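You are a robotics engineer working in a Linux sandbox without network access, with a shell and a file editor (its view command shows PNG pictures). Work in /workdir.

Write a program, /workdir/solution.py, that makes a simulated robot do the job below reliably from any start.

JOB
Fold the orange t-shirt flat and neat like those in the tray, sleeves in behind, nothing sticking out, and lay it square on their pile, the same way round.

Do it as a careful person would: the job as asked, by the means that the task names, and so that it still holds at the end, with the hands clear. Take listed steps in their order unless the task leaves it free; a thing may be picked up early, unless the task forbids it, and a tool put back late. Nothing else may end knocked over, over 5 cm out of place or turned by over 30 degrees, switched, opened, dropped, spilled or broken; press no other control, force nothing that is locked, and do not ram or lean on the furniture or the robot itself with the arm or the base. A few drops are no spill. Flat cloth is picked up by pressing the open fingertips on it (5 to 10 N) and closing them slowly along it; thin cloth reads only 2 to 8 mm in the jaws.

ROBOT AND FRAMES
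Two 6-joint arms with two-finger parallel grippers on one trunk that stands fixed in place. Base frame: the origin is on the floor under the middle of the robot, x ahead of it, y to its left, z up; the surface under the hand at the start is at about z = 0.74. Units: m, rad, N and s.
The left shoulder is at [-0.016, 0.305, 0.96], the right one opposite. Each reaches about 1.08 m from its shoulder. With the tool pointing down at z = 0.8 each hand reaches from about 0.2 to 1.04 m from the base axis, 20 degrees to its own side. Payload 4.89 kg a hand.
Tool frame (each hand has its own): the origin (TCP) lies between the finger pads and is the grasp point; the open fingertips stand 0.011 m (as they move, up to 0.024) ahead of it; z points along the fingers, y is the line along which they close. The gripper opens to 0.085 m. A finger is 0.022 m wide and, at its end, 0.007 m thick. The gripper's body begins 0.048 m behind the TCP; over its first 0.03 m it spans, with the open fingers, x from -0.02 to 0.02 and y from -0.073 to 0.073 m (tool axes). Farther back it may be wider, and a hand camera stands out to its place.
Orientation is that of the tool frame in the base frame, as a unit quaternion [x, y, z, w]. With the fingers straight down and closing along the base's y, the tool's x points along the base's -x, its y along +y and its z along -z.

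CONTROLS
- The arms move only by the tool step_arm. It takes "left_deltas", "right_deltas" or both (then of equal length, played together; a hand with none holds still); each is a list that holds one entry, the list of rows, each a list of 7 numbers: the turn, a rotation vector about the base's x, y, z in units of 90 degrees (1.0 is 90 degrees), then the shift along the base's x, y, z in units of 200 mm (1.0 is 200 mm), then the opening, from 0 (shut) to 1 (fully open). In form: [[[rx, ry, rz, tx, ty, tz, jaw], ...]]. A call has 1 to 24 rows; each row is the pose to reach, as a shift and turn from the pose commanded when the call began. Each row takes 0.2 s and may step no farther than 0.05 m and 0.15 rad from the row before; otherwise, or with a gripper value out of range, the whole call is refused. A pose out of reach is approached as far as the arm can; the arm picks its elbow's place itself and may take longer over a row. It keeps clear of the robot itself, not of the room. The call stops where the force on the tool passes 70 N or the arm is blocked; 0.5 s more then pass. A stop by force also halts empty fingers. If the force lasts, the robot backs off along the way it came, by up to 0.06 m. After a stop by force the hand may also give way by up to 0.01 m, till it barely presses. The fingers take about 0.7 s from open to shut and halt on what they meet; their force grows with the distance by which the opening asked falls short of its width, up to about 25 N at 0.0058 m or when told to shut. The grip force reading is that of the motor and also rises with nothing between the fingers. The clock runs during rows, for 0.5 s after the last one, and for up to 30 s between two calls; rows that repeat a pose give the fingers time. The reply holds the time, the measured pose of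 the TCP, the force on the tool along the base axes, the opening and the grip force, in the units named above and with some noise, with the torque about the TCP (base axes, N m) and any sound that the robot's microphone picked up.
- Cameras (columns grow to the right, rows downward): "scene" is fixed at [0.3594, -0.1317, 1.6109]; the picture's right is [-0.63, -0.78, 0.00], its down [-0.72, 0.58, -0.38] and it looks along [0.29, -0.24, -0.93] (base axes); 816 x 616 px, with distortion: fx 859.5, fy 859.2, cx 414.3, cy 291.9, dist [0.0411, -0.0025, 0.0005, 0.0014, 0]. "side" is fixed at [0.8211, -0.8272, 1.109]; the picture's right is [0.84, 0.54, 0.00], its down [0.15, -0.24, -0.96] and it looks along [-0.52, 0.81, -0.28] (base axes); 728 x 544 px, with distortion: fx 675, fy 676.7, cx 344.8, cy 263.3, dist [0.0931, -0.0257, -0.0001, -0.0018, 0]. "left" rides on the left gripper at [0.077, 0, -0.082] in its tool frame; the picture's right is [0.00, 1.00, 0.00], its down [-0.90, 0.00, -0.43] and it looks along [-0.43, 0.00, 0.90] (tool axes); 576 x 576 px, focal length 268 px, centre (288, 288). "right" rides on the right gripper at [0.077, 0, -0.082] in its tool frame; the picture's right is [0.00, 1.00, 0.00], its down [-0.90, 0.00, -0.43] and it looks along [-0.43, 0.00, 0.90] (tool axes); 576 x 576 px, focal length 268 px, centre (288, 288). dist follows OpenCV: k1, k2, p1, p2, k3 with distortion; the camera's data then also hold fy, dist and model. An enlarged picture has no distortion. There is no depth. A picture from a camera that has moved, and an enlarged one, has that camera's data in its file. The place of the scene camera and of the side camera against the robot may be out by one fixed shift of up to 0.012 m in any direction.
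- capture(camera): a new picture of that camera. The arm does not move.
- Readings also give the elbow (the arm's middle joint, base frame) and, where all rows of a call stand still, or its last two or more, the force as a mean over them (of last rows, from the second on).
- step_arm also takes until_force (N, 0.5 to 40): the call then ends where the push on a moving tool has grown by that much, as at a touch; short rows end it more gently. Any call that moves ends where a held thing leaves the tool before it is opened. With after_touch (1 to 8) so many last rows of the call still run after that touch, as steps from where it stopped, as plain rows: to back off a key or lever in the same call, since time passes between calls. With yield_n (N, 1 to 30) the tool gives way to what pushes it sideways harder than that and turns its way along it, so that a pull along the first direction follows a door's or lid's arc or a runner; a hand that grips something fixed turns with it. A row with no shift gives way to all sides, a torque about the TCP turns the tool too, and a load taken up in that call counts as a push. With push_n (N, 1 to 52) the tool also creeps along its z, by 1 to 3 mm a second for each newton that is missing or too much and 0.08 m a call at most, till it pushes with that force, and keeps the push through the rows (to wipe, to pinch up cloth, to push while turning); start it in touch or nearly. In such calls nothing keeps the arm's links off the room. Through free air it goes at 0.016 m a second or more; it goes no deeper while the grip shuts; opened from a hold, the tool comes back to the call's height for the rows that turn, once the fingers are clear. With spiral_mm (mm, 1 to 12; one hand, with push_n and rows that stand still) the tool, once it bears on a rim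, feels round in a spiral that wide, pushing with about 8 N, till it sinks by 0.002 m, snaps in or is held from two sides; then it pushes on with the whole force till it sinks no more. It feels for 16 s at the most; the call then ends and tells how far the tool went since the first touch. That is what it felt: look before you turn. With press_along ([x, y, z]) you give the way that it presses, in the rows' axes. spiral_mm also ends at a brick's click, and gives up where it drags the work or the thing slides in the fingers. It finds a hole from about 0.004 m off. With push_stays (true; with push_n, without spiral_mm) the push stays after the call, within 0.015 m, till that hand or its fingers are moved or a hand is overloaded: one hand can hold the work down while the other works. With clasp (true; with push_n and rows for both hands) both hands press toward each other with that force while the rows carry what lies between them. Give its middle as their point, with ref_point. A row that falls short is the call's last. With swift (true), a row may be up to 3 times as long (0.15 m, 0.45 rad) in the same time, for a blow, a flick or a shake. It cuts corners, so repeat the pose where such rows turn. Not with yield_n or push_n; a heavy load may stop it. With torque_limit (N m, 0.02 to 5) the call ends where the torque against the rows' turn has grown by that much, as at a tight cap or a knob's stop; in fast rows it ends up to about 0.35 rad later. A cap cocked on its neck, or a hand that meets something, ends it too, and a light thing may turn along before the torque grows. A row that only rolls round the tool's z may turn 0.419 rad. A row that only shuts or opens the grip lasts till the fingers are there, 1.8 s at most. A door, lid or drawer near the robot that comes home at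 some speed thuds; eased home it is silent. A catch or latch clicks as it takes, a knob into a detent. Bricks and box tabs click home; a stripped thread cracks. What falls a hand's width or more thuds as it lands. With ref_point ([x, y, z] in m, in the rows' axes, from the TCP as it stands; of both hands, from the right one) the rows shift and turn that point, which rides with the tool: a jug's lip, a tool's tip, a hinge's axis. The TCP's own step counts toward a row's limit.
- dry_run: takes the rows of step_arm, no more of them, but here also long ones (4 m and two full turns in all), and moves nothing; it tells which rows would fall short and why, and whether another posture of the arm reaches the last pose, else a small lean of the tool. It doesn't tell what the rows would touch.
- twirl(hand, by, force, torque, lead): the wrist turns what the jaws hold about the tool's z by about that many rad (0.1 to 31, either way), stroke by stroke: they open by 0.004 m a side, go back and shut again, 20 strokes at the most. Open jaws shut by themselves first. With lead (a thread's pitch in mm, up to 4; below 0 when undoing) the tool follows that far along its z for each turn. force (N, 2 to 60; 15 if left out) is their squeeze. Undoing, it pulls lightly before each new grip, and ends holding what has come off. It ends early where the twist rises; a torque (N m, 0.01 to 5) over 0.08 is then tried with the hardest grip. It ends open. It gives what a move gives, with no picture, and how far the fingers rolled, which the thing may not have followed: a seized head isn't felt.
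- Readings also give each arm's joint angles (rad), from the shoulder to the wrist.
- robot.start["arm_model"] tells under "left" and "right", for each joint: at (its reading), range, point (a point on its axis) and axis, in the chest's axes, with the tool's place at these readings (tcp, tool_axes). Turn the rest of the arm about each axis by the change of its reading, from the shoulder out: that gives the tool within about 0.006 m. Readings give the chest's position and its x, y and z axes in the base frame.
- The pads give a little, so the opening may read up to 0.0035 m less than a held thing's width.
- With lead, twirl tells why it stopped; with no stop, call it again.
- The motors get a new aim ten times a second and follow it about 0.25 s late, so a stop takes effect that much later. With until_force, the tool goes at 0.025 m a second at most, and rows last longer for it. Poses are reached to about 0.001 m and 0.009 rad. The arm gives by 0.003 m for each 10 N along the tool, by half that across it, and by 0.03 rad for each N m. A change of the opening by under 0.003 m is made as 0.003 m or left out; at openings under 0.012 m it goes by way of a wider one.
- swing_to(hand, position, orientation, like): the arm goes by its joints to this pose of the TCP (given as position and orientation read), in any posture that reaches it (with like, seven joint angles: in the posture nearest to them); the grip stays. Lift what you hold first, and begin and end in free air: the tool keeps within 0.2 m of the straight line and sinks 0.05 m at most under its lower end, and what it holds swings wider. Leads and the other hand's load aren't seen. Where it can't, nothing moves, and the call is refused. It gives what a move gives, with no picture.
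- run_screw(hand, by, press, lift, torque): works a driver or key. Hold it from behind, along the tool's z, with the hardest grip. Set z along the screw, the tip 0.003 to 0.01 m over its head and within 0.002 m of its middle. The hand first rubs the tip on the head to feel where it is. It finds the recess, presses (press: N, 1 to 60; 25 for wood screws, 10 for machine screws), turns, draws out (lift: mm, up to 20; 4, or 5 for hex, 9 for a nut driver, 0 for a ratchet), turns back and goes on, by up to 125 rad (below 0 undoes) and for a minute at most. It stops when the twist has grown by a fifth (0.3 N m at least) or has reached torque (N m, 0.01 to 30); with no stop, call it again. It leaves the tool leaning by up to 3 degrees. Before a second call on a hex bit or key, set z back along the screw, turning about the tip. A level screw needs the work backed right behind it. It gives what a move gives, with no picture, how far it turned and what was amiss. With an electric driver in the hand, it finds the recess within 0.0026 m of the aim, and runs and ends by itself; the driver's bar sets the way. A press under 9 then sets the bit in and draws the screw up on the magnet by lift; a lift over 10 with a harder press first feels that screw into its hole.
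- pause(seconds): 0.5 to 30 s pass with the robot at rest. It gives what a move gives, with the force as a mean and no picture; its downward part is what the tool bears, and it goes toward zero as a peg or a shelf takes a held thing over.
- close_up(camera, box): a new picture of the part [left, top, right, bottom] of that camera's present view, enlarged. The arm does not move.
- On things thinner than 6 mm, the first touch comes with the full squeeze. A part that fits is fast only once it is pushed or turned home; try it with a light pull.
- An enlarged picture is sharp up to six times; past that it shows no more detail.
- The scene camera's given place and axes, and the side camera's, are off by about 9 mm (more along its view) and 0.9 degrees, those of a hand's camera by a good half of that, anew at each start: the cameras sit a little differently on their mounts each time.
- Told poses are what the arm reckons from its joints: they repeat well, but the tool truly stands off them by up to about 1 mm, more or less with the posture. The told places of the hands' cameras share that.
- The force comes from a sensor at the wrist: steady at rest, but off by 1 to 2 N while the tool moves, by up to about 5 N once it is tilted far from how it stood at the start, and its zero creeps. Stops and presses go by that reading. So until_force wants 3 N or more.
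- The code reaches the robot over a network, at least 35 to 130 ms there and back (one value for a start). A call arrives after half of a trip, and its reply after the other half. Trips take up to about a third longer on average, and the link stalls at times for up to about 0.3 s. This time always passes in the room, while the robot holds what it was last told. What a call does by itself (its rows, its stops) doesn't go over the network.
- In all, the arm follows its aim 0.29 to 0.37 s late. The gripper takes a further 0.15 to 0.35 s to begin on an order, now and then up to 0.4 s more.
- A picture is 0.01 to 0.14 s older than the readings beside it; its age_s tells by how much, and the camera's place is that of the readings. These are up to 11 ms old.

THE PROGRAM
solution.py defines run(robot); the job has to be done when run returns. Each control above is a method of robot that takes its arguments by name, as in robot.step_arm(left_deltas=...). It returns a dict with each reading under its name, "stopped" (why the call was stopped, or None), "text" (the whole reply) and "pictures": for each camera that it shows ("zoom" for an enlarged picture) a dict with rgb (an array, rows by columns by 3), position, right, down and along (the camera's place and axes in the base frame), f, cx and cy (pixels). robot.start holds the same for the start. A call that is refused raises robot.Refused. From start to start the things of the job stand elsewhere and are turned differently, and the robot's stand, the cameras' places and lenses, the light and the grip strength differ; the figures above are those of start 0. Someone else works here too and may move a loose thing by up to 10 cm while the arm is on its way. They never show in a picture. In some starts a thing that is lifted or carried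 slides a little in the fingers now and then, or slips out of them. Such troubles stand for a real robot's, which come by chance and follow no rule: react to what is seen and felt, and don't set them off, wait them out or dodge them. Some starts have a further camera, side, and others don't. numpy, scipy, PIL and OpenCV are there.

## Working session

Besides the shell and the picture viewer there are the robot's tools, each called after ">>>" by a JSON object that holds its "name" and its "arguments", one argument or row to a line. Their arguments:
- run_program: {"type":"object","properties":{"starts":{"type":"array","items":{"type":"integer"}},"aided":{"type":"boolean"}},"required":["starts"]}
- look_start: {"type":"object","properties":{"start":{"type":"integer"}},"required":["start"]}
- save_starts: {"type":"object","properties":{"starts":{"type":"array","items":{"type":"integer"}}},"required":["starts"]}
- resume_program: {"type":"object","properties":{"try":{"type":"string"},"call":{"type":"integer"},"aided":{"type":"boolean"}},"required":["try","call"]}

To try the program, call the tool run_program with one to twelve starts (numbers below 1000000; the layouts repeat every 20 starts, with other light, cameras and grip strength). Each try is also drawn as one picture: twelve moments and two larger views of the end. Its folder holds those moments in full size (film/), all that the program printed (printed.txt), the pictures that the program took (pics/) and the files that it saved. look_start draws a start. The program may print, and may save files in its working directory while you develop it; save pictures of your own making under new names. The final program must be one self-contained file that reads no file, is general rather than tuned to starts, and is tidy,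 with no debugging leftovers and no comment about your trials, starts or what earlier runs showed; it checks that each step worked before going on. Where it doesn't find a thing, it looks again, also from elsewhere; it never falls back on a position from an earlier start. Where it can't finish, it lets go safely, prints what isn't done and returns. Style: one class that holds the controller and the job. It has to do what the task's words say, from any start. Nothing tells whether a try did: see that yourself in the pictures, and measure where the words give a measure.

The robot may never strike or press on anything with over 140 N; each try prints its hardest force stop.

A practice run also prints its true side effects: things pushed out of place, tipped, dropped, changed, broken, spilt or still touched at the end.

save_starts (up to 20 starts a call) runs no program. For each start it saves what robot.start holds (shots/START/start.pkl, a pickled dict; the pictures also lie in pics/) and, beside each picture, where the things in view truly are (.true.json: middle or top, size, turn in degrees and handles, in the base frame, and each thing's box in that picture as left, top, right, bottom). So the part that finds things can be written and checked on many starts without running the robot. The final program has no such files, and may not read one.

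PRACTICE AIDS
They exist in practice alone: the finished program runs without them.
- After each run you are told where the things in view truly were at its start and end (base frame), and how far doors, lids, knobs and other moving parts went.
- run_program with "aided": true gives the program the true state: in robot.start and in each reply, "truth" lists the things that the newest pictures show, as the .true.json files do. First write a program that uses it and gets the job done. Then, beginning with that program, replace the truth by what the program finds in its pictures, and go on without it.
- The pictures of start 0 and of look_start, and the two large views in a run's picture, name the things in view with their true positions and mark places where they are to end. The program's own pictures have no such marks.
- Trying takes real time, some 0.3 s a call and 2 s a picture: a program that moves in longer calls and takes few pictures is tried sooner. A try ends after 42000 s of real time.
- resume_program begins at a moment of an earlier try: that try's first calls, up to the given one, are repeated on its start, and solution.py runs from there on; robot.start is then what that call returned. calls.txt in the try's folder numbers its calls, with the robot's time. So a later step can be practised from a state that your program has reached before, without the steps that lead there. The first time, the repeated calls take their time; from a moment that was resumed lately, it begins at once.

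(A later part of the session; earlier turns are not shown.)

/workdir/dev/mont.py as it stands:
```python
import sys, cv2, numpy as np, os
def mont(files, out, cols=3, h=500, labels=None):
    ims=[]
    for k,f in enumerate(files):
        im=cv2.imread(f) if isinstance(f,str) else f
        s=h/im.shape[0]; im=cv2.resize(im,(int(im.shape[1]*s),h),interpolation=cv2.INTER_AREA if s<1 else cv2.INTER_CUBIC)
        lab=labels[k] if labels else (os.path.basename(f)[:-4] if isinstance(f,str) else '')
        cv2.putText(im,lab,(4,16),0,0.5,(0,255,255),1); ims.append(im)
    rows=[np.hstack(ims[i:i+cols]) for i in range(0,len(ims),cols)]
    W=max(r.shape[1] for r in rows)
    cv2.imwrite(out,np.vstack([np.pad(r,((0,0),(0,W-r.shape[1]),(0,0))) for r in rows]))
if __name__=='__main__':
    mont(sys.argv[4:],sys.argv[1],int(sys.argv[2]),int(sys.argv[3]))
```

```bash
cd /workdir && cat src/d_spread.py
```

```text
    # ------------------------------------------------------------------ laying the shirt out with both hands

    @staticmethod
    def hold(span, drop, spots=None):
        """How the hands hold the shirt, which is taut at about span and hangs down by drop, once they have pinched it at some spots."""
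        hold = dict(span=span, half=span / 2, drop=drop, splay=0.0, twist=dict.fromkeys(HANDS, 0.0))
        if spots:
            frame = between(spots["right"]["xy"], spots["left"]["xy"])
            hold.update(spots=spots, frame=frame, twist={hand: spots[hand]["yaw"] - frame[2] for hand in HANDS})
        return hold

    @staticmethod
    def lifting(hold, end, sense):
        """The stations from the pinch up to the hang, for a lay that drags to the left (sense 1) or right of the hands' line."""
        spots, start = hold["spots"], shifted(end, 0, -sense * (hold["drop"] + 0.025))
        slack = dict(hold, half=min(hold["span"], length_of(spots["left"]["xy"] - spots["right"]["xy"])) / 2)
        return [spots, {hand: dict(spot, h=max(spot["h"], 0.08), jaw=0, speed=0.24) for hand, spot in spots.items()}] + [
            abreast(hold["frame"] + share * (start - hold["frame"]), slack, rise * (hold["drop"] + 0.04), speed=0.35)
            for share, rise in ((0.1, 0.65), (0.35, 1), (0.7, 1), (1, 1))]

    def lowering(self, hold, end, sense):
        """The stations from the hang down to the table."""
        drop = hold["drop"]
        return [abreast(shifted(end, 0, -sense * behind), hold, h, sense * lean, speed=speed) for behind, h, lean, speed in (
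            (drop + 0.025, drop + 0.005, 0, 0.2), (drop / 2 + 0.012, drop / 2 + 0.005, 0.15, 0.24), (0.045, 0.036, 0.4, 0.24),
            (0, 0.018, 0.5, 0.12))] + self.leaving(end, hold, sense, 0.018)

    @staticmethod
    def leaving(end, hold, sense, h):
        """Stations that open the leaning hands and draw them off the held edge, so that it falls flat."""
        return [abreast(shifted(end, 0, sense * ahead), hold, h + rise, sense * 0.5, jaw=0.4, rows=rows, speed=speed)
                for ahead, rise, rows, speed in ((0.002, 0, 3, 0.2), (0.004, 0, 2, 0.2), (0.03, 0.04, 1, 0.15), (0.03, 0.145, 1, 0.24))]

    def lay(self, name, hold, end, sense, view=None):
        """Pinch the shirt with the hands that do not hold it yet, hang it, pull it taut, and draw it down onto the table."""
        self.history.append(name)
        turns = self.rehearse(self.lifting(hold, end, sense) + self.lowering(hold, end, sense), self.tray)[1]
        up = self.turned(self.lifting(hold, end, sense), turns)
        self.pinch({hand: spot for hand, spot in up[0].items() if spot["jaw"] > 0}, view, 0.0025 if "waist" in name else 0.001)
        self.move(up[1:])
        self.check_hold(HANDS)
        start = between(self.at["right"]["xy"], self.at["left"]["xy"])
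        self.move([{hand: dict(xy=placed(start, (-INWARD[hand] * (hold["span"] / 2 + 0.045), 0)), speed=0.1) for hand in HANDS}], until_force=3)
        self.check_hold(HANDS)
        half = length_of(self.at["left"]["xy"] - self.at["right"]["xy"]) / 2 - 0.004
        self.hanging(2 * half)
        self.move(self.turned(self.lowering(dict(hold, half=half), end, sense), turns))
        self.ends = placed(end, [(half, 0), (-half, 0)])
        self.park()

    def hanging(self, span):
        pass

    # ------------------------------------------------------------------ choosing the next lay

    def shared(self, first, second):
        """The spots for the right hand to take one grip and the left another, and the cost: infinite where there is no room."""
        spots = dict(left=self.spot_for("left", second), right=self.spot_for("right", first))
        room = self.rehearse([spots, {hand: dict(spot, h=TRANSIT) for hand, spot in spots.items()}], self.tray)[0]
        room = np.min([room, *(sampled(self.edge, spot["xy"]) - 0.015 for spot in spots.values())], axis=0)
        return spots, np.where(room > 0, 15 * lack(room, 0.025) + 0.5 * length_of(spots["left"]["lean"]), np.inf)

    def pinches(self, grips):
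        """The ways to take the shirt by two of some grips: their names, the side of the hands' line that it lies on, the spots, the cost."""
        for (first, second, same, poor), side in itertools.product(HOLDS, (1, -1)):
            pair = [(first, side), (second, side * same)]
            for right, left in [pair, pair[::-1]][:1 + (first != second)] * all(key in grips for key in pair):
                spots, cost = self.shared(grips[right][0], grips[left][0])
                if first == "waist":
                    cost = cost + sum(5 * lack(0.35, abs(np.cos(spot["yaw"] - grips[left][0][..., 2]))) for spot in spots.values())
                bulk = np.sign(within(between(grip_of(*right)[:2], grip_of(*left)[:2]), (0.3, 0))[1])
                yield (right[0], left[0]), bulk, spots, cost + poor + grips[right][1] + grips[left][1]

    @staticmethod
    def hung(names):
        """For the shirt in two hands: the span, the drop, and the outline and the frame that it is laid out with, as (along, behind)."""
        right, left = grip_of(names[0], 1)[:2], grip_of(names[1], -1 if names[0] == names[1] else 1)[:2]
        line, outline = between(right, left), mirrored(SLEEVE[2:3] * (names[0] != names[1]) + BODY)
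        mirror = (1, np.sign(within(line, (0.3, 0))[1]))
        cloth, axis = within(line, outline) * mirror, within(line, [(0, 0), (1, 0)]) * mirror
        return length_of(right - left) + 0.1 * (names == ("cuff", "cuff")), cloth[:, 1].max(), joined(cloth[:, :1], abs(cloth[:, 1]) - 0.015), axis

    def lay_places(self, span, drop, cloth, sense, trays):
        """The frames that the hands may end a lay in, and their costs.  cloth is given as (along the hands' line, behind it)."""
        ends = grid(np.arange(0.24, 1.0, 0.02), np.arange(-0.6, 0.25, 0.02), np.radians(np.arange(-40, 221, 10)))
        for hand, (behind, h) in itertools.product(HANDS, ((-0.03, 0.06), (drop + 0.025, drop + 0.04))):
            ends = ends[self.spare(hand, placed(ends, (-INWARD[hand] * span / 2, -sense * behind)), h) > 0]
        ground, held = (placed(ends[:, None], np.multiply(points, (1, -sense))) for points in (cloth, [(span / 2, 0), (-span / 2, 0)]))
        free, top = np.min([sampled(self.room, ground)] + [self.tray_gap(ground, tray) for tray in trays], axis=0), sampled(self.edge, ground)
        costs = 10 * lack(free, 0.02).max(1) + 30 * lack(free, 0).max(1) + 20 * lack(sampled(self.edge, held), 0.04).max(1)
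        costs += 15 * lack(top, 0.01).mean(1) + 15 * lack(0.2, np.mean(top < 0, 1))
        strains = np.zeros(len(ends))
        for count, part in ((3000, slice(0, None, 5)), (400, slice(None))):
            order = np.argsort(costs + strains)[:count]
            ends, costs = ends[order], costs[order]
            room = self.rehearse(self.lowering(self.hold(span, drop), ends, sense)[part], self.tray)[0]
            strains = np.where(room > 0, 20 * lack(room, 0.03), np.inf)
        return ends, costs + strains

    def outlook(self, pinches, up):
        """What it will cost at best to get a shirt that lies face up, or not, into half by way of one of some pinches."""
        return np.min([np.minimum(15.0, cost + min(self.plans[names, sense, up == (sense != bulk)][1].min() for sense in (1, -1)))
                       for names, bulk, _, cost in pinches if up or "waist" not in names], axis=0)

    def foresee(self):
        """Plan the lays for every hold, each with what it will cost from there until the shirt lies in half."""
        lays = {}
        for names, sense in itertools.product({hold[:2][::way] for hold in HOLDS for way in (1, -1)}, (1, -1)):
            span, drop, cloth, axis = self.hung(names)
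            ends, costs = self.half_places(sense) if "waist" in names else self.lay_places(span, drop, cloth, sense, [self.tray])
            self.plans[names, sense, False] = ends, costs + np.inf
            self.plans[names, sense, True] = ends, costs + (0 if "waist" in names else np.inf)
            if "waist" not in names:
                hem, toward = (placed(ends, point * (1, -sense)) for point in axis)
                frames = joined(hem, bearing(toward - hem))
                grips = {key: (shifted(frames, *grip_of(*key)), 0.0) for key in itertools.product(GRIPS, (1, -1))}
                lays[names, sense] = ends, costs, list(self.pinches(grips))
        for _, ((names, sense), (ends, costs, pinches)), up in itertools.product(range(4), lays.items(), (True, False)):
            self.plans[names, sense, up] = ends, costs + 1 + self.outlook(pinches, up)

    def options(self, grips, up):
        """The lays by two of some grips, for a shirt that lies face up or not, or either way (None)."""
        for (names, bulk, spots, cost), sense in itertools.product(self.pinches(grips), (1, -1)):
            name = " and ".join(sorted(names))
            cost += 0.6 * (self.history[-1:] == [name]) + 0.3 * self.history[-4:].count(name)
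            plans = [self.plans[names, sense, face == (sense != bulk)] for face in (True, False) if up in (face, None)]
            yield name, self.hold(*self.hung(names)[:2], spots), sense, plans[0][0], cost + np.mean([plan[1] for plan in plans], axis=0)

    def best_lay(self, options):
        """The cheapest lay that the arms have room for, as (name, hold, end, sense); None if there is none."""
        least, best = np.inf, None
        for name, hold, sense, ends, costs in sorted(options, key=lambda option: option[-1].min()):
            if costs.min() < least:
                order = np.argsort(costs + 0.03 * abs(ends[:, 2] - hold["frame"][2]))[:150]
                room = self.rehearse(self.lifting(hold, ends[order], sense) + self.lowering(hold, ends[order], sense), self.tray)[0]
                costs = np.where(room > -0.003, costs[order] + 10 * lack(room, 0.02) + 0.03 * abs(ends[order, 2] - hold["frame"][2]), np.inf)
                if costs.min() < least:
                    least, best = costs.min(), (name, hold, ends[order[costs.argmin()]], sense)
        self.chose(least, best)
        return best

    def chose(self, *best):
        pass

    # ------------------------------------------------------------------ spreading

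    def lane(self):
        """The left and the right end of a free stretch of table that both arms reach."""
        lanes = grid(np.arange(0.3, 0.9, 0.02), np.arange(-0.5, 0.15, 0.02), np.radians(np.arange(70, 171, 10)))
        ground, ends = placed(lanes[:, None], grid(np.linspace(-0.28, 0.28, 7), (-0.11, 0.11))), placed(lanes[:, None], [(0.23, 0), (-0.23, 0)])
        free = np.min([sampled(self.edge, ground), sampled(self.room, ground), self.tray_gap(ground, self.tray)], axis=0)
        cost = lack(free, 0.04).max(1) + 0.01 * abs(lanes[:, 2] - QUARTER)
        for hand in HANDS:
            cost += 3 * lack(self.spare(hand, ends, 0.58), 0.06).max(1)
        return ends[cost.argmin()]

    def draw_out(self, hand, start, end, low):
        """Hang the shirt from one hand and draw it down along the table."""
        self.go(hand, dict(h=max(self.at[hand]["h"], 0.15), speed=0.4), dict(xy=start, h=0.58, lean=(0, 0), speed=0.5), dict(rows=2),
                dict(xy=end, h=low, speed=0.36))

    def tip_grip(self, hand, points, score):
        """The spot that pinches the best tip of cloth that a hand can get at."""
        free = np.min([sampled(self.edge, points) + 0.02, sampled(self.room, points) - 0.03, self.tray_gap(points, self.tray),
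                       self.spare(hand, points, 0.0) - 0.02], axis=0)
        return self.spot_for(hand, self.tip(points, points[np.argmax(score - 5 * lack(free, 0.03))])[0])

    def take_tip(self, hand, spot, start, end, view=None):
        stations = self.prepared([{hand: spot}, {hand: dict(spot, xy=start, h=0.58)}, {hand: dict(spot, xy=end, h=0.1)}], self.tray)
        self.pinch(stations[0], view)

    def open_up(self, view):
        """Hang the shirt by a tip, twice over, to bring out two far corners; then lay it out by those."""
        (left_end, right_end), points = self.lane(), view["points"]
        tries = self.history.count("tips")
        self.history.append("tips")
        away = points - points.mean(0)
        spot = self.tip_grip("right", points, length_of(away) + 0.3 * min(tries, 1) * away @ heading(2.4 * tries))
        self.take_tip("right", spot, left_end, right_end, view)
        self.draw_out("right", left_end, right_end, 0.05)
        self.release(["right"])
        points = self.look(disc((left_end + right_end) / 2, 0.1), 0.5)["points"]
        self.park("right")
        self.take_tip("left", self.tip_grip("left", points, length_of(points - right_end)), right_end, left_end)
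        self.draw_out("left", right_end, left_end, 0.11)
        self.check_hold(["left"])
        points = points_of(self.cloth_in(self.flatten(self.photo(right_end, 0.4))))
        if len(points) < 500:
            raise RuntimeError("the trailing tip was not seen")
        spots = dict(left=dict(self.at["left"]), right=self.tip_grip("right", points, length_of(points - left_end)))
        hold, options = self.hold(0.52, 0.35, spots), []
        for sense in (1, -1):
            ends, costs = self.lay_places(0.52, 0.35, mirrored([(0, 0.25), (0.12, 0.23), (0.24, 0.12), (0.32, 0.03), (0.1, 0.08)])[:, ::-1], sense, [self.tray])
            pinches = [pinch for side in (1, -1) for pinch in self.pinches({("hem", 1): (shifted(ends, 0, -sense * 0.28), 0.0),
                                                                            ("cuff", 1): (shifted(ends, side * 0.23, 0, QUARTER), 0.0)})]
            options.append(("ends", hold, sense, ends, costs + (self.outlook(pinches, True) + self.outlook(pinches, False)) / 2))
        lay = self.best_lay(options)
        if lay is None:
            raise RuntimeError("there is no room to lay the shirt out")
        self.lay(*lay)

    def apex_options(self, view):
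        """The lays by the tip that trailed and by one of the ends that the shirt was last held by."""
        points = view["points"]
        apex = self.tip(points, points[np.argmax(abs(within(between(*self.ends[::-1]), points)[:, 1]))])[0]
        for end in self.ends:
            grip, blunt = self.tip(points, points[np.argmin(length_of(points - 2 * end + points.mean(0)))])
            yield from self.options({("hem", 1): (apex, 1.0), ("cuff", 1): (grip, 3 * blunt)}, None)

    def spread(self, view):
        """Lay the shirt out once more, in the way that promises most; in the end that is by its waist."""
        self.foresee()
        recent, options = self.history[-5:], []
        if view["score"] > (35 if "tips" in recent else 45):
            up = area(self.print_in(view, view["cloth"]) & disc(placed(view["frame"], (EMBLEM, 0)), 0.06)) > 0.001
            grips = {(name, side): (grip, doubt + 0.4 * (name != "cuff" and any(length_of(grip[:2] - end) < 0.07 for end in self.ends)))
                     for (name, side), (grip, doubt) in self.corners(view).items()}
            options += self.options({**grips, **self.waist_grips(view)}, up if up or view["score"] > 50 else None)
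        if recent[-1:] == ["ends"]:
            options += self.apex_options(view)
        lay = self.best_lay(options)
        if lay is None:
            self.open_up(view)
        else:
            self.lay(*lay, view)
```

```bash
cd /workdir && cat src/e_fold.py src/z_dev.py; cat dev/mk.sh
```

```text
    # ------------------------------------------------------------------ folding in half

    @staticmethod
    def extent(local, axis, at):
        """From where to where the cloth reaches along one axis of a frame, at a place on the other."""
        band = local[abs(local[:, 1 - axis] - at) < 0.004, axis]
        return np.array([band.min(), band.max()]) if len(band) else np.zeros(2)

    def cloth_within(self, view, frame, length):
        """The cloth's points in a frame, with those of a body so long that would hang over the table's edge."""
        body = grid(np.arange(0, length, CELL), np.arange(-0.168, 0.169, CELL))
        return np.vstack([within(frame, view["points"]), body[sampled(self.edge, placed(frame, body)) < 0.004]])

    def waist_grips(self, view):
        """The grips for folding the shirt in half, by name and side; none unless it lies face up and is flat there."""
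        frame = self.print_frame(view, view["cloth"])
        if frame is None:
            return {}
        skew = wrap(view["frame"][2] - frame[2])
        frame = shifted(shifted(frame, EMBLEM, 0, 0.6 * skew * (abs(skew) < 0.1)), -EMBLEM)
        local = self.cloth_within(view, frame, 0.43)
        sides = np.array([self.extent(local, 1, u) * (-1, 1) for u in (0.1, 0.13, 0.16, 0.19, 0.22)])
        ends = np.array([self.extent(local, 0, v) for v in (-0.11, 0, 0.11)])
        if sides.min() < 0.152 or sides[:3].max() > 0.2 or ends[:, 0].max() > 0.055 or ends[:, 1].min() < 0.385:
            return {}
        along, across, _ = GRIPS["waist"]
        return {("waist", side): (shifted(frame, along, side * min(across + 0.005, edge - 0.024)), 0.0)
                for side, edge in zip((-1, 1), sides[2:].min(0))}

    def half_places(self, sense):
        """The frames to end a lay by the waist in, so that the halved shirt can be lifted onto the pile, and their costs."""
        berth = self.plan_berth()
        cloth = mirrored([(-0.02, 0.06), (-0.02, 0.172), (0.04, 0.2), (0.13, 0.205), (0.22, 0.17), (0.225, 0.06), (0.1, 0.06)])[:, ::-1]
        ends, costs = self.lay_places(2 * GRIPS["waist"][1], 0.24, cloth, sense, [self.tray, (self.tray + berth) / 2, berth])
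        room = self.rehearse(self.side_stations(shifted(ends, 0, sense * 0.02, -sense * QUARTER), 0.194, 0.24, berth), None)[0]
        room = np.minimum(room, self.tray_gap(placed(ends[:, None], cloth * (1, -sense)), berth).min(1) + 0.02)
        return ends, np.where(room > 0, costs + 30 * lack(room, 0.025), np.inf)

    def halved(self, view):
        """For a shirt that lies neatly in half: the frame at its fold, how far its shoulder is from that, and its length.  Else None."""
        frame = self.print_frame(view, view["cloth"])
        if frame is None:
            return None
        local, across = within(frame, view["points"]), np.arange(-0.12, 0.13, 0.02)
        fold = np.array([self.extent(local, 0, v)[0] for v in across])
        slope, middle = np.polyfit(across, fold, 1)
        half = shifted(shifted(frame, EMBLEM + 0.04, 0, -slope), middle - EMBLEM - 0.04)
        local = self.cloth_within(view, half, 0.235)
        length = max(self.extent(local, 0, v)[1] for v in across[1:-1])
        crooked = abs(slope) > 0.1 or np.std(fold - slope * across) > 0.005 or abs(middle - GRIPS["waist"][0]) > 0.022
        if crooked or not 0.222 < length < 0.268 or min(self.extent(local, 1, 0.03) * (-1, 1)) < 0.145:
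            return None
        return half, 0.426 - middle, length

    # ------------------------------------------------------------------ the tray

    def plan_berth(self, cloth=None):
        """Where to slide the tray so that both hands can work over the pile: clear of some cloth, or no farther than need be."""
        home = self.tray if self.tray_home is None else self.tray_home
        distance, turn, slant = grid(np.arange(0, 0.6, 0.015), (-0.36, -0.24, -0.12, 0, 0.12), (-0.08, 0, 0.08)).T
        trays = joined(home[:2] + distance[:, None] * heading(home[2] + QUARTER + turn / 2 + slant), home[2] + turn)
        corners = placed(trays[:, None], rectangle(self.tray_size))
        sides = placed(trays[:, None], [(0, side * (self.tray_size[1] / 2 + 0.04)) for side in (1, -1)])
        free = np.min([sampled(self.room, corners).min(1) - 0.02, sampled(self.room, sides).min(1) - 0.06, distance - 0.8 * abs(turn),
                       sampled(self.edge, trays[:, :2]) - min(0.13, sampled(self.edge, home[:2]) - 0.02),
                       self.spare("right", sides, 0.0).min(1) + 0.02], axis=0)
        trays, corners = trays[free >= 0], corners[free >= 0]
        if not len(trays):
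            raise RuntimeError("the tray has no room to slide")
        room = self.rehearse(self.side_stations(None, 0.194, 0.24, trays), None)[0]
        cost = corners[:, :, 1].max(1) + 12 * lack(room, 0.018)
        if cloth is not None:
            gaps = [self.tray_gap(cloth[::20], on_the_way[:, None]).min(1) for on_the_way in (trays, (trays + home) / 2)]
            cost += 8 * lack(room, 0.03) + 20 * lack(np.minimum(*gaps), 0.012)
        return trays[cost.argmin()]

    def slide_tray(self, goal):
        """Push the tray with two fingertips until it stands at a goal."""
        for _ in range(4):
            self.find_tray()
            miss, turn = goal[:2] - self.tray[:2], wrap(goal[2] - self.tray[2])
            side = int(np.round(wrap(bearing(miss) - self.tray[2] - turn / 2) / QUARTER))
            if length_of(miss) < (0.012 if side % 2 else 0.025):
                break
            turn = np.clip(turn, *np.array([-1, 1]) * length_of(miss) / 0.7)
            way, behind = self.tray[2] + side * QUARTER, self.tray_size[side % 2] / 2 + 0.011
            course = way + turn / 2 + np.clip(wrap(bearing(miss) - way - turn / 2), -0.15, 0.15)

            def pushing(share, back, h, speed):
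                xy = self.tray[:2] + share * (miss @ heading(course)) * heading(course - (1 - share) * turn / 2)
                yaw = way + share * turn
                return {"right": dict(xy=xy - (behind + back) * heading(yaw), h=h, yaw=yaw, jaw=1.0, lean=np.zeros(2), speed=speed)}

            stations = [pushing(0, 0.025, TRANSIT, 0.5), pushing(0, 0.025, 0.1, 0.24), pushing(0, 0.025, -0.008, 0.1), pushing(0, -0.005, -0.008, 0.06)]
            stations += [pushing(share, 0, -0.008, 0.1) for share in (0.25, 0.5, 0.75, 1)] + [pushing(1, 0.015, -0.008, 0.1), pushing(1, 0.015, TRANSIT, 0.24)]
            room, turns = self.rehearse(stations, None)
            if room < -0.025:
                break
            stations = self.turned(stations, turns)
            self.travel("right", *(station["right"] for station in stations[:2]))
            if self.move(stations[2:3], until_force=6) and self.at["right"]["h"] > -0.002:
                continue
            self.move(stations[3:])
            self.tray = joined(self.tray[:2] + (miss @ heading(course)) * heading(course), self.tray[2] + turn)
        if length_of(goal[:2] - self.tray[:2]) > 0.04:
            raise RuntimeError("the tray could not be slid into place")

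    def return_tray(self):
        if self.tray_home is not None:
            self.slide_tray(self.tray_home)
            self.tray_home = None

    # ------------------------------------------------------------------ onto the pile

    def side_stations(self, half, shoulder, length, tray):
        """The stations that take a halved shirt by the line of its left side's fold and lay it on the pile.

        The left flap turns under as it is lifted.  The right one lands first, and the rest is brought back
        over it.  Without half, the frame at the shirt's fold, only the stations over the pile are given.
        """
        def line(frame, across):
            return between(placed(frame, (shoulder, across)), placed(frame, (0.02, across)))

        hold, top = dict(half=shoulder / 2 - 0.007, splay=0.12, twist=dict.fromkeys(HANDS, 0.0)), self.pile_top
        goal = shifted(shifted(tray, *self.pile), -length / 2)
        over, end = line(goal, SIDE_FOLD - 0.004), line(goal, SIDE_FOLD - 0.018)
        stations = [abreast(over, hold, top + 0.39, speed=0.3), abreast(over, hold, top + 0.385, speed=0.2, rows=3)]
        stations += [abreast(line(goal, across), hold, top + h, -lean, speed=speed) for across, h, lean, speed in (
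            (-SIDE_FOLD - 0.008, 0.197, 0, 0.2), (0.03 - SIDE_FOLD, 0.165, 0, 0.15), (0, 0.1, 0.2, 0.15),
            (SIDE_FOLD - 0.045, 0.045, 0.4, 0.15), (SIDE_FOLD - 0.018, 0.022, 0.5, 0.12))] + self.leaving(end, hold, -1, top + 0.022)
        if half is None:
            return stations
        pinch = abreast(line(half, SIDE_FOLD), dict(hold, half=hold["half"] - 0.003), 0.003, jaw=0.5)
        return [{hand: self.levelled(hand, spot) for hand, spot in pinch.items()}, abreast(line(half, SIDE_FOLD - 0.01), hold, 0.08, speed=0.2),
                abreast(line(half, 0), hold, top + 0.39, speed=0.3), abreast((line(half, 0) + over) / 2, hold, top + 0.39, speed=0.3)] + stations

    def stack(self, view):
        """Slide the tray in, and fold the halved shirt's sides under while laying it on the pile."""
        tries = self.history[-3:].count("side")
        self.history.append("side")
        self.find_pile()
        berth = self.plan_berth(view["points"])
        if self.tray_home is None:
            self.tray_home = self.tray
        self.slide_tray(berth)
        self.find_pile()
        view = self.look(view["cloth"], 0.42, 0.006)
        shape = self.halved(view)
        if shape is None:
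            raise RuntimeError("the halved shirt has been disturbed")
        half, shoulder, length = shape
        stations = self.prepared(self.side_stations(half, shoulder - 0.015 * tries, length, self.tray), None)
        self.pinch(stations[0], view, 0.005 - 0.001 * tries)
        self.move(stations[1:5])
        self.check_hold(HANDS)
        self.hanging(0.0)
        self.move(stations[5:])
        self.park()

    def neat_on_pile(self):
        return True

    # ------------------------------------------------------------------ the job

    def get_ready(self, cloth):
        """Feel the table's height, true up the camera, and measure the pile."""
        spots = points_of((self.edge > 0.08) & (self.room > 0.1) & (depth_in(cloth | self.tray_mask(0.0)) < -0.12))
        if not len(spots):
            raise RuntimeError("no bare table was found")
        self.feel_table(spots[np.argmin(lack(self.spare("right", spots, 0.0), 0.2) + 0.1 * length_of(spots - self.middle))])
        self.calibrate()
        self.find_pile()
        self.edge = None

    def let_go(self):
        """Leave the hands empty, with the shirt on the table."""
        shut = [hand for hand in HANDS if self.at[hand]["jaw"] < 0.1]
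        carrying = [hand for hand in shut if self.reading[hand + "_width"] > 0.001 and self.at[hand]["h"] > 0.06][-1:]
        if len(shut) > len(carrying):
            self.release([hand for hand in shut if hand not in carrying])
        for hand in carrying:
            self.park("left" if hand == "right" else "right")
            self.draw_out(hand, *self.lane()[::int(INWARD[hand])], 0.06)
            self.release([hand])
        self.park()

    def advance(self):
        """Do the step that the shirt's state calls for; True when the job is done."""
        cloth = self.survey()
        if self.pile is None:
            self.get_ready(cloth)
            cloth = self.survey()
        view = self.look(cloth)
        self.fit_shirt(view)
        if self.halved(view) and self.history[-3:] != ["side"] * 3:
            self.stack(view)
            done = self.neat_on_pile()
            self.return_tray()
            return done
        if self.tray_home is not None:
            self.return_tray()
            return False
        self.spread(view)
        return False

    def run(self):
        for _ in range(30):
            try:
                self.let_go()
                if self.advance():
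                    return
            except RuntimeError as trouble:
                self.troubled(trouble)

    def troubled(self, trouble):
        print("Trying again:", trouble)


import os, time, json, pickle, traceback
LIMIT = 6500
class Tap:
    def __init__(self, robot, dev): self.r, self.d, self.start, self.Refused = robot, dev, robot.start, robot.Refused
    def __getattr__(self, name):
        def call(**kw):
            d = self.d
            try: r = getattr(self.r, name)(**kw)
            except self.r.Refused as e:
                d.log("REFUSED", name, e); raise
            d.calls += 1
            if name in ("capture", "close_up"):
                d.truth = {t["name"]: t for t in r.get("truth", [])[::-1]}
                d.pic = d.npic = d.npic + 1
                k, p = next(iter(r["pictures"].items()))
                if d.save: cv2.imwrite("p%03d.jpg" % d.npic, p["rgb"][..., ::-1], [1, 95])
                d.meta.append(dict(n=d.npic, call=d.calls, cam=k, stage=d.stage, truth=d.truth, mount=d.mount, table=d.table, tray=d.tray, jaw=d.at["right"]["jaw"], **{a: b for a, b in p.items() if a != "rgb"}))
            else:
                dt = r["time"] - d.now; d.now = r["time"]
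                n = len(next(v for k, v in kw.items() if "deltas" in k)[0]) if name == "step_arm" else 0
                short = " SHORT:" + r["text"][:200].replace("\n", " ") if "short" in r.get("text", "") else ""
                d.log("  #%d %s rows %d dt %.1f %s" % (d.calls, ",".join(k[:7] for k in kw), n, dt, (r["stopped"] or "")[:110] + short),
                      *["| %s %s w%.4f F%s" % (h[0], np.round(r[h + "_position"], 3).tolist(), r[h + "_width"], np.round(r[h + "_wrist_force"], 1).tolist()) for h in HANDS if h + "_deltas" in kw])
            return r
        return call

class Dev(ShirtFolder):
    save = True
    def __init__(self, robot):
        self.t0 = time.time(); self.now = 0; self.calls = self.npic = 0; self.meta = []; self.stage = "start"; self.truth = {}
        self.number = int(os.getcwd().split("start")[-1].split("_")[0]); self.file = open("log.txt", "w")
        super().__init__(Tap(robot, self))
    def log(self, *a):
        print("[%6.1f %5.0f]" % (self.now, time.time() - self.t0), *a, file=self.file, flush=True)
    def tee(self):
        t = self.truth.get("orange t-shirt")
        return t and "corners %s neck %s open %s top %s" % (t["own_corners"], t["neck"], t["lies_open"], t["top_z"])
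    def dump(self):
        with open("meta.pkl", "wb") as f: pickle.dump(dict(meta=self.meta, tint=self.tint), f)
    def mark(self, tag, **more):
        self.meta[-1].update(more, tag=tag); self.log("PIC", self.npic, tag, self.tee()); self.dump()
    def extra(self, tag="extra"):
        if "side" in self.robot.start["pictures"]: self.robot.capture(camera="side"); self.mark(tag)
    def confirm(self, view, xy):
        try: super().confirm(view, xy)
        finally: self.mark("hover", xy=xy)
    def hanging(self, span):
        self.log("span %.3f" % span); self.extra("hang")
    def chose(self, cost, best):
        if best is None: return self.log("CHOSE nothing")
        name, hold, end, sense = best
        self.stage = name.replace(" and ", "+")
        self.log("CHOSE %s cost %.2f from %.0f end %s line %.0f drag %.0f" % (name, cost, np.degrees(hold["frame"][2]), np.round(end[:2], 3), np.degrees(end[2]), np.degrees(end[2] + sense * QUARTER)))
    def fit_shirt(self, view):
        super().fit_shirt(view); self.mark("judge", judge=(view["frame"], view["score"]), centre=view["points"].mean(0))
        self.log("JUDGE", np.round(view["frame"], 3), "score %.0f" % view["score"], {"%s%+d" % k: round(float(v[1]), 2) for k, v in self.corners(view).items()},
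                 "print", self.print_frame(view, view["cloth"]) is not None, "waist", bool(self.waist_grips(view)), "halved", self.halved(view))
    def advance(self):
        if self.save:
            state = {k: v for k, v in vars(self).items() if k in ("table", "at", "middle", "mount", "tint", "tray", "tray_size", "tray_home", "pile", "pile_size", "pile_top", "history", "ends", "shoulder")}
            state["top"] = None if self.edge is None else np.packbits(self.edge > 0)
            with open("state%d.pkl" % self.calls, "wb") as f: pickle.dump(state, f)
        self.log("ADVANCE after call", self.calls)
        if time.time() - self.t0 > LIMIT and self.history[-1:] != ["waist and waist"]: raise SystemError("out of time")
        return super().advance()
    def troubled(self, trouble):
        self.log("TROUBLE", trouble); self.troubles = getattr(self, "troubles", 0) + 1
    def calibrate(self):
        super().calibrate(); self.log("CAL", np.round(np.degrees(self.mount[:3]), 2), np.round(self.mount[3:] * 1000, 1), "table %.4f top %.4f" % (self.table, self.pile_top))
    def find_pile(self):
        out = super().find_pile(); self.mark("pile", frame=out, box=(-0.2, 0.2, -0.2, 0.2), level=self.pile_top); t = self.truth.get("folded club shirt"); u = self.truth.get("shirt tray")
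        self.log("PILE", np.round(out[:2], 3), "%.1f" % np.degrees(out[2]), np.round(self.pile_size, 3), t and (t["centre"], t["yaw"]), "tray", np.round(self.tray, 3), np.round(self.tray_size, 3), u and (u["centre"], u["yaw"])); return out
    def slide_tray(self, goal):
        self.log("SLIDE", np.round(self.tray, 3), "to", np.round(goal, 3)); super().slide_tray(goal); self.log("SLID", np.round(self.tray, 3))
    def open_up(self, view):
        self.stage = "tips"; self.log("OPEN"); super().open_up(view)
    def stack(self, view):
        self.stage = "stack"; self.log("STACK"); super().stack(view)
    def neat_on_pile(self):
        pile = shifted(self.tray, *self.pile)
        for height, yaw in ((0.32, 0.0), (0.16, -1.57)):
            self.photo(pile[:2], height, yaw); self.mark("final", frame=pile, box=(-0.2, 0.2, -0.2, 0.2), level=self.pile_top + 0.015)
        self.extra("final")
        out = super().neat_on_pile(); self.log("NEAT", out, self.truth.get("orange t-shirt")); return out

def run(robot):
    d = Dev(robot)
    try: d.run()
    except Exception as e:
        d.log(traceback.format_exc()); print("CRASH", repr(e)[:150])
    print(" ".join(h.replace(" and ", "+") for h in d.history)); d.dump()
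cd /workdir/src && cat a_head.py b_motion.py c_vision.py d_spread.py e_fold.py z_dev.py > ../solution.py
```

```bash
cd /workdir && cat dev/tubs.py && python3 dev/tubs.py 2>&1 | tail -25; cat dev/tubeval.py; cat dev/off.py; cat dev/plan.py
```

```text
import glob,json,numpy as np
def truth(k,name):
    for f in glob.glob(f'/workdir/shots/{k}/pics/*.true.json'):
        for t in json.load(open(f))['things']:
            if t['name']==name: return t
if __name__=='__main__':
  from plan import *
  for k in range(20):
    t=truth(k,'wash tub'); f=blank(k); top=points_of(f.edge>0); h=truth(k,'orange t-shirt')
    if t is None: p=points_of(f.room<0); t=dict(centre=np.round(p.mean(0),2).tolist(),yaw=None,size=None)
    c=np.array(t['centre'][:2]); print(k,t['centre'],t['yaw'],t.get('size'),'left wall %.2f right wall %.2f'%tuple(length_of(c+(0,d)-f.shoulder['right'][:2]) for d in(.15,-.08)),'table x %.2f %.2f y %.2f %.2f'%(top[:,0].min(),top[:,0].max(),top[:,1].min(),top[:,1].max()),'tray',np.round(f.tray,2),'heap',h['centre'][:2])
0 [0.868, -0.115, 0.782] -90.0 [0.23, 0.3, 0.085] left wall 0.93 right wall 0.84 table x 0.33 1.12 y -1.12 0.07 tray [ 0.53 -0.86  0.19] heap [0.561, -0.43]
1 [0.741, -0.009, 0.782] -106.0 [0.23, 0.3, 0.085] left wall 0.88 right wall 0.76 table x 0.32 1.03 y -1.03 0.18 tray [ 0.46 -0.68  0.24] heap [0.461, -0.33]
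2 [0.865, -0.038, 0.782] -82.0 [0.23, 0.3, 0.085] left wall 0.96 right wall 0.86 table x 0.31 1.08 y -1.08 0.12 tray [ 0.48 -0.78  0.24] heap [0.511, -0.38]
3 [0.824, -0.146, 0.782] -87.0 [0.23, 0.3, 0.085] left wall 0.87 right wall 0.79 table x 0.30 1.07 y -1.18 0.01 tray [ 0.52 -0.94  0.01] heap [0.529, -0.46]
4 [0.98, 0.08] None None left wall 1.13 right wall 1.01 table x 0.36 1.17 y -0.98 0.22 tray [ 0.56 -0.7   0.08] heap [0.611, -0.28]
5 [0.767, -0.114, 0.782] -110.0 [0.23, 0.3, 0.085] left wall 0.84 right wall 0.74 table x 0.35 1.02 y -1.13 0.07 tray [ 0.49 -0.86  0.03] heap [0.479, -0.41]
6 [0.767, -0.067, 0.782] -91.0 [0.23, 0.3, 0.085] left wall 0.87 right wall 0.76 table x 0.29 1.02 y -1.13 0.07 tray [ 0.43 -0.84  0.21] heap [0.461, -0.43]
7 [1.03, 0.02] None None left wall 1.14 right wall 1.03 table x 0.43 1.22 y -1.02 0.17 tray [ 0.65 -0.76 -0.22] heap [0.661, -0.33]
8 [0.9, 0.03] None None left wall 1.03 right wall 0.92 table x 0.26 1.08 y -1.06 0.17 tray [ 0.5  -0.75 -0.09] heap [0.529, -0.31]
9 [0.86, -0.03] None None left wall 0.97 right wall 0.86 table x 0.32 1.11 y -1.09 0.11 tray [ 0.52 -0.8   0.09] heap [0.579, -0.36]
10 [0.941, -0.076, 0.782] -94.0 [0.23, 0.3, 0.085] left wall 1.01 right wall 0.92 table x 0.42 1.22 y -1.12 0.07 tray [ 0.66 -0.8   0.07] heap [0.661, -0.43]
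11 [0.846, 0.012, 0.782] -92.0 [0.23, 0.3, 0.085] left wall 0.98 right wall 0.86 table x 0.32 1.12 y -1.03 0.17 tray [ 0.56 -0.79  0.15] heap [0.561, -0.33]
12 [0.87, 0.04] None None left wall 1.01 right wall 0.89 table x 0.32 1.12 y -1.03 0.17 tray [ 0.54 -0.78 -0.24] heap [0.561, -0.33]
13 [0.89, -0.01] None None left wall 1.00 right wall 0.89 table x 0.32 1.14 y -1.10 0.12 tray [ 0.56 -0.84 -0.31] heap [0.579, -0.36]
14 [0.864, 0.048, 0.782] -82.0 [0.23, 0.3, 0.085] left wall 1.01 right wall 0.89 table x 0.32 1.13 y -0.97 0.23 tray [ 0.52 -0.67  0.12] heap [0.561, -0.28]
15 [0.93, -0.04] None None left wall 1.02 right wall 0.92 table x 0.32 1.11 y -1.07 0.12 tray [ 0.53 -0.82 -0.07] heap [0.579, -0.36]
16 [0.98, -0.07] None None left wall 1.05 right wall 0.96 table x 0.36 1.17 y -1.11 0.08 tray [ 0.57 -0.85  0.05] heap [0.629, -0.41]
17 [0.864, -0.027, 0.782] -89.0 [0.23, 0.3, 0.085] left wall 0.97 right wall 0.86 table x 0.32 1.13 y -1.07 0.12 tray [ 0.58 -0.78  0.02] heap [0.561, -0.38]
18 [0.895, -0.114, 0.782] -71.0 [0.23, 0.3, 0.085] left wall 0.95 right wall 0.86 table x 0.32 1.13 y -1.14 0.07 tray [ 0.54 -0.79 -0.13] heap [0.579, -0.41]
19 [0.89, -0.098, 0.782] -99.0 [0.23, 0.3, 0.085] left wall 0.95 right wall 0.86 table x 0.32 1.12 y -1.12 0.07 tray [ 0.57 -0.87 -0.1 ] heap [0.579, -0.41]
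import sys; from plan import *
def summary(f):
    f.plans={}; f.foresee(); o=[]
    for names in (("cuff","hem"),("hem","cuff"),("hem","hem"),("shoulder","shoulder"),("cuff","cuff"),("hem","shoulder"),("shoulder","hem"),("waist","waist")):
        o.append("/".join("%.1f"%min(f.plans[names,s,up][1].min() for s in (1,-1)) for up in (True,False)))
    return " ".join("%9s"%x for x in o)
for k in map(int,sys.argv[1:]):
    f=blank(k); print(k,'tub ',summary(f),flush=True)
    f.room=np.ones_like(f.room); print(k,'none',summary(f),flush=True)
"""offline access to a run's pictures through the solution's vision code"""
import sys, pickle, cv2, numpy as np, importlib.util
sys.path.insert(0,'/workdir/dev')
from mont import mont
def load_solution(path='/workdir/solution.py'):
    spec = importlib.util.spec_from_file_location('sol', path); m = importlib.util.module_from_spec(spec); spec.loader.exec_module(m); return m
import os
S = load_solution(os.environ.get('SOL', '/workdir/solution.py'))
class R: pass
def folder(run):
    d = '/workdir/runs/' + run
    pk = pickle.load(open(d + '/meta.pkl', 'rb'))
    k = int(run.split('start')[-1].split('_')[0]) % 20
    r = R(); r.start = pickle.load(open('/workdir/shots/%d/start.pkl' % k, 'rb'))
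    f = S.ShirtFolder(r); f.meta = {m['n']: m for m in pk['meta']}; f.dir = d; f.tint = pk['tint']
    last = pk['meta'][-1]; f.mount, f.table = last['mount'], last['table']
    def pic(n):
        m = dict(f.meta[n]); m['rgb'] = cv2.imread('%s/p%03d.jpg' % (d, n))[..., ::-1].copy(); m['hand'] = m['cam']; return m
    f.pic = pic
    return f
def feed(f, numbers):
    it = iter(numbers); f.photo = lambda *a, **k: f.pic(next(it))
def rgb_map(f, pic, h=0.003, cell=None):
    eye, axes = f.camera(pic, f.mount * (pic['hand'] == 'right'))
    lens = [[pic['f'], 0, pic['cx'] - 0.5], [0, pic['f'], pic['cy'] - 0.5], [0, 0, 1]]
    warp = lens @ axes.T @ [[0, -S.CELL, S.FAR - eye[0]], [-S.CELL, 0, S.LEFT - eye[1]], [0, 0, f.table + h - eye[2]]]
    return cv2.warpPerspective(pic['rgb'][..., ::-1].copy(), warp, S.MAP_SIZE, flags=cv2.INTER_CUBIC | cv2.WARP_INVERSE_MAP)
def outline(im, mask, colour):
    cs, _ = cv2.findContours(mask.astype(np.uint8), cv2.RETR_LIST, cv2.CHAIN_APPROX_NONE); cv2.drawContours(im, cs, -1, colour, 1)
def in_frame(f, pic, frame, res=0.001, box=(-0.06, 0.54, -0.33, 0.33), h=0.003):
    """picture warped into a shirt frame: collar up"""
    eye, axes = f.camera(pic, f.mount * (pic['hand'] == 'right'))
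    U, V = np.meshgrid(np.arange(box[1], box[0], -res), np.arange(box[3], box[2], -res), indexing='ij')
    P = np.dstack([S.placed(frame, np.dstack([U, V])), np.full_like(U, f.table + h)])
    d = (P - eye) @ axes
    uv = (d[..., :2] / d[..., 2:] * pic['f'] + [pic['cx'] - 0.5, pic['cy'] - 0.5]).astype(np.float32)
    im = cv2.remap(pic['rgb'][..., ::-1].copy(), uv[..., 0], uv[..., 1], cv2.INTER_CUBIC)
    to = lambda p: np.round(np.stack([(box[3] - np.asarray(p)[..., 1]) / res, (box[1] - np.asarray(p)[..., 0]) / res], -1)).astype(np.int32)
    return im, to
def maps(k):
    m=pickle.load(open('/workdir/dev/maps.pkl','rb'))[k]
    return {n:np.unpackbits(v)[:S.MAP_SIZE[0]*S.MAP_SIZE[1]].reshape(S.MAP_SIZE[::-1])>0 for n,v in m.items()}

def furnish(f, k):
    m = maps(k); f.edge = S.depth_in(m['top']); f.tray, f.tray_size = f.box(m['tray'], 0.0); f.tray_size = f.tray_size - 0.016
    f.room = -S.depth_in(S.hulls([p for p in S.patches(m['things']) if cv2.contourArea(p) * S.CELL ** 2 > 0.01])) - 0.01
"""feasibility of the planners on all layouts"""
import sys, time; from off import *
globals().update({k: v for k, v in vars(S).items() if not k.startswith('__')})
def blank(k):
    r = R(); r.start = pickle.load(open('/workdir/shots/%d/start.pkl' % k, 'rb')); f = S.ShirtFolder(r); furnish(f, k)
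    f.tray_size = np.array([0.32, 0.27]); f.pile = np.zeros(3); f.pile_top = 0.046; return f
if __name__ == '__main__':
    for k in range(20):
        f = blank(k); t = time.time(); b = f.plan_berth(); room = f.rehearse(f.side_stations(None, 0.194, 0.24, b), None)[0]
        print(k, 'tray', np.round(f.tray[:2], 2), '%.0f' % np.degrees(f.tray[2]), '-> berth', np.round(b[:2], 2), '%.0f room %.3f' % (np.degrees(b[2]), room), 'lane', np.round(f.lane(), 2).tolist(), '%.1fs' % (time.time() - t))
```

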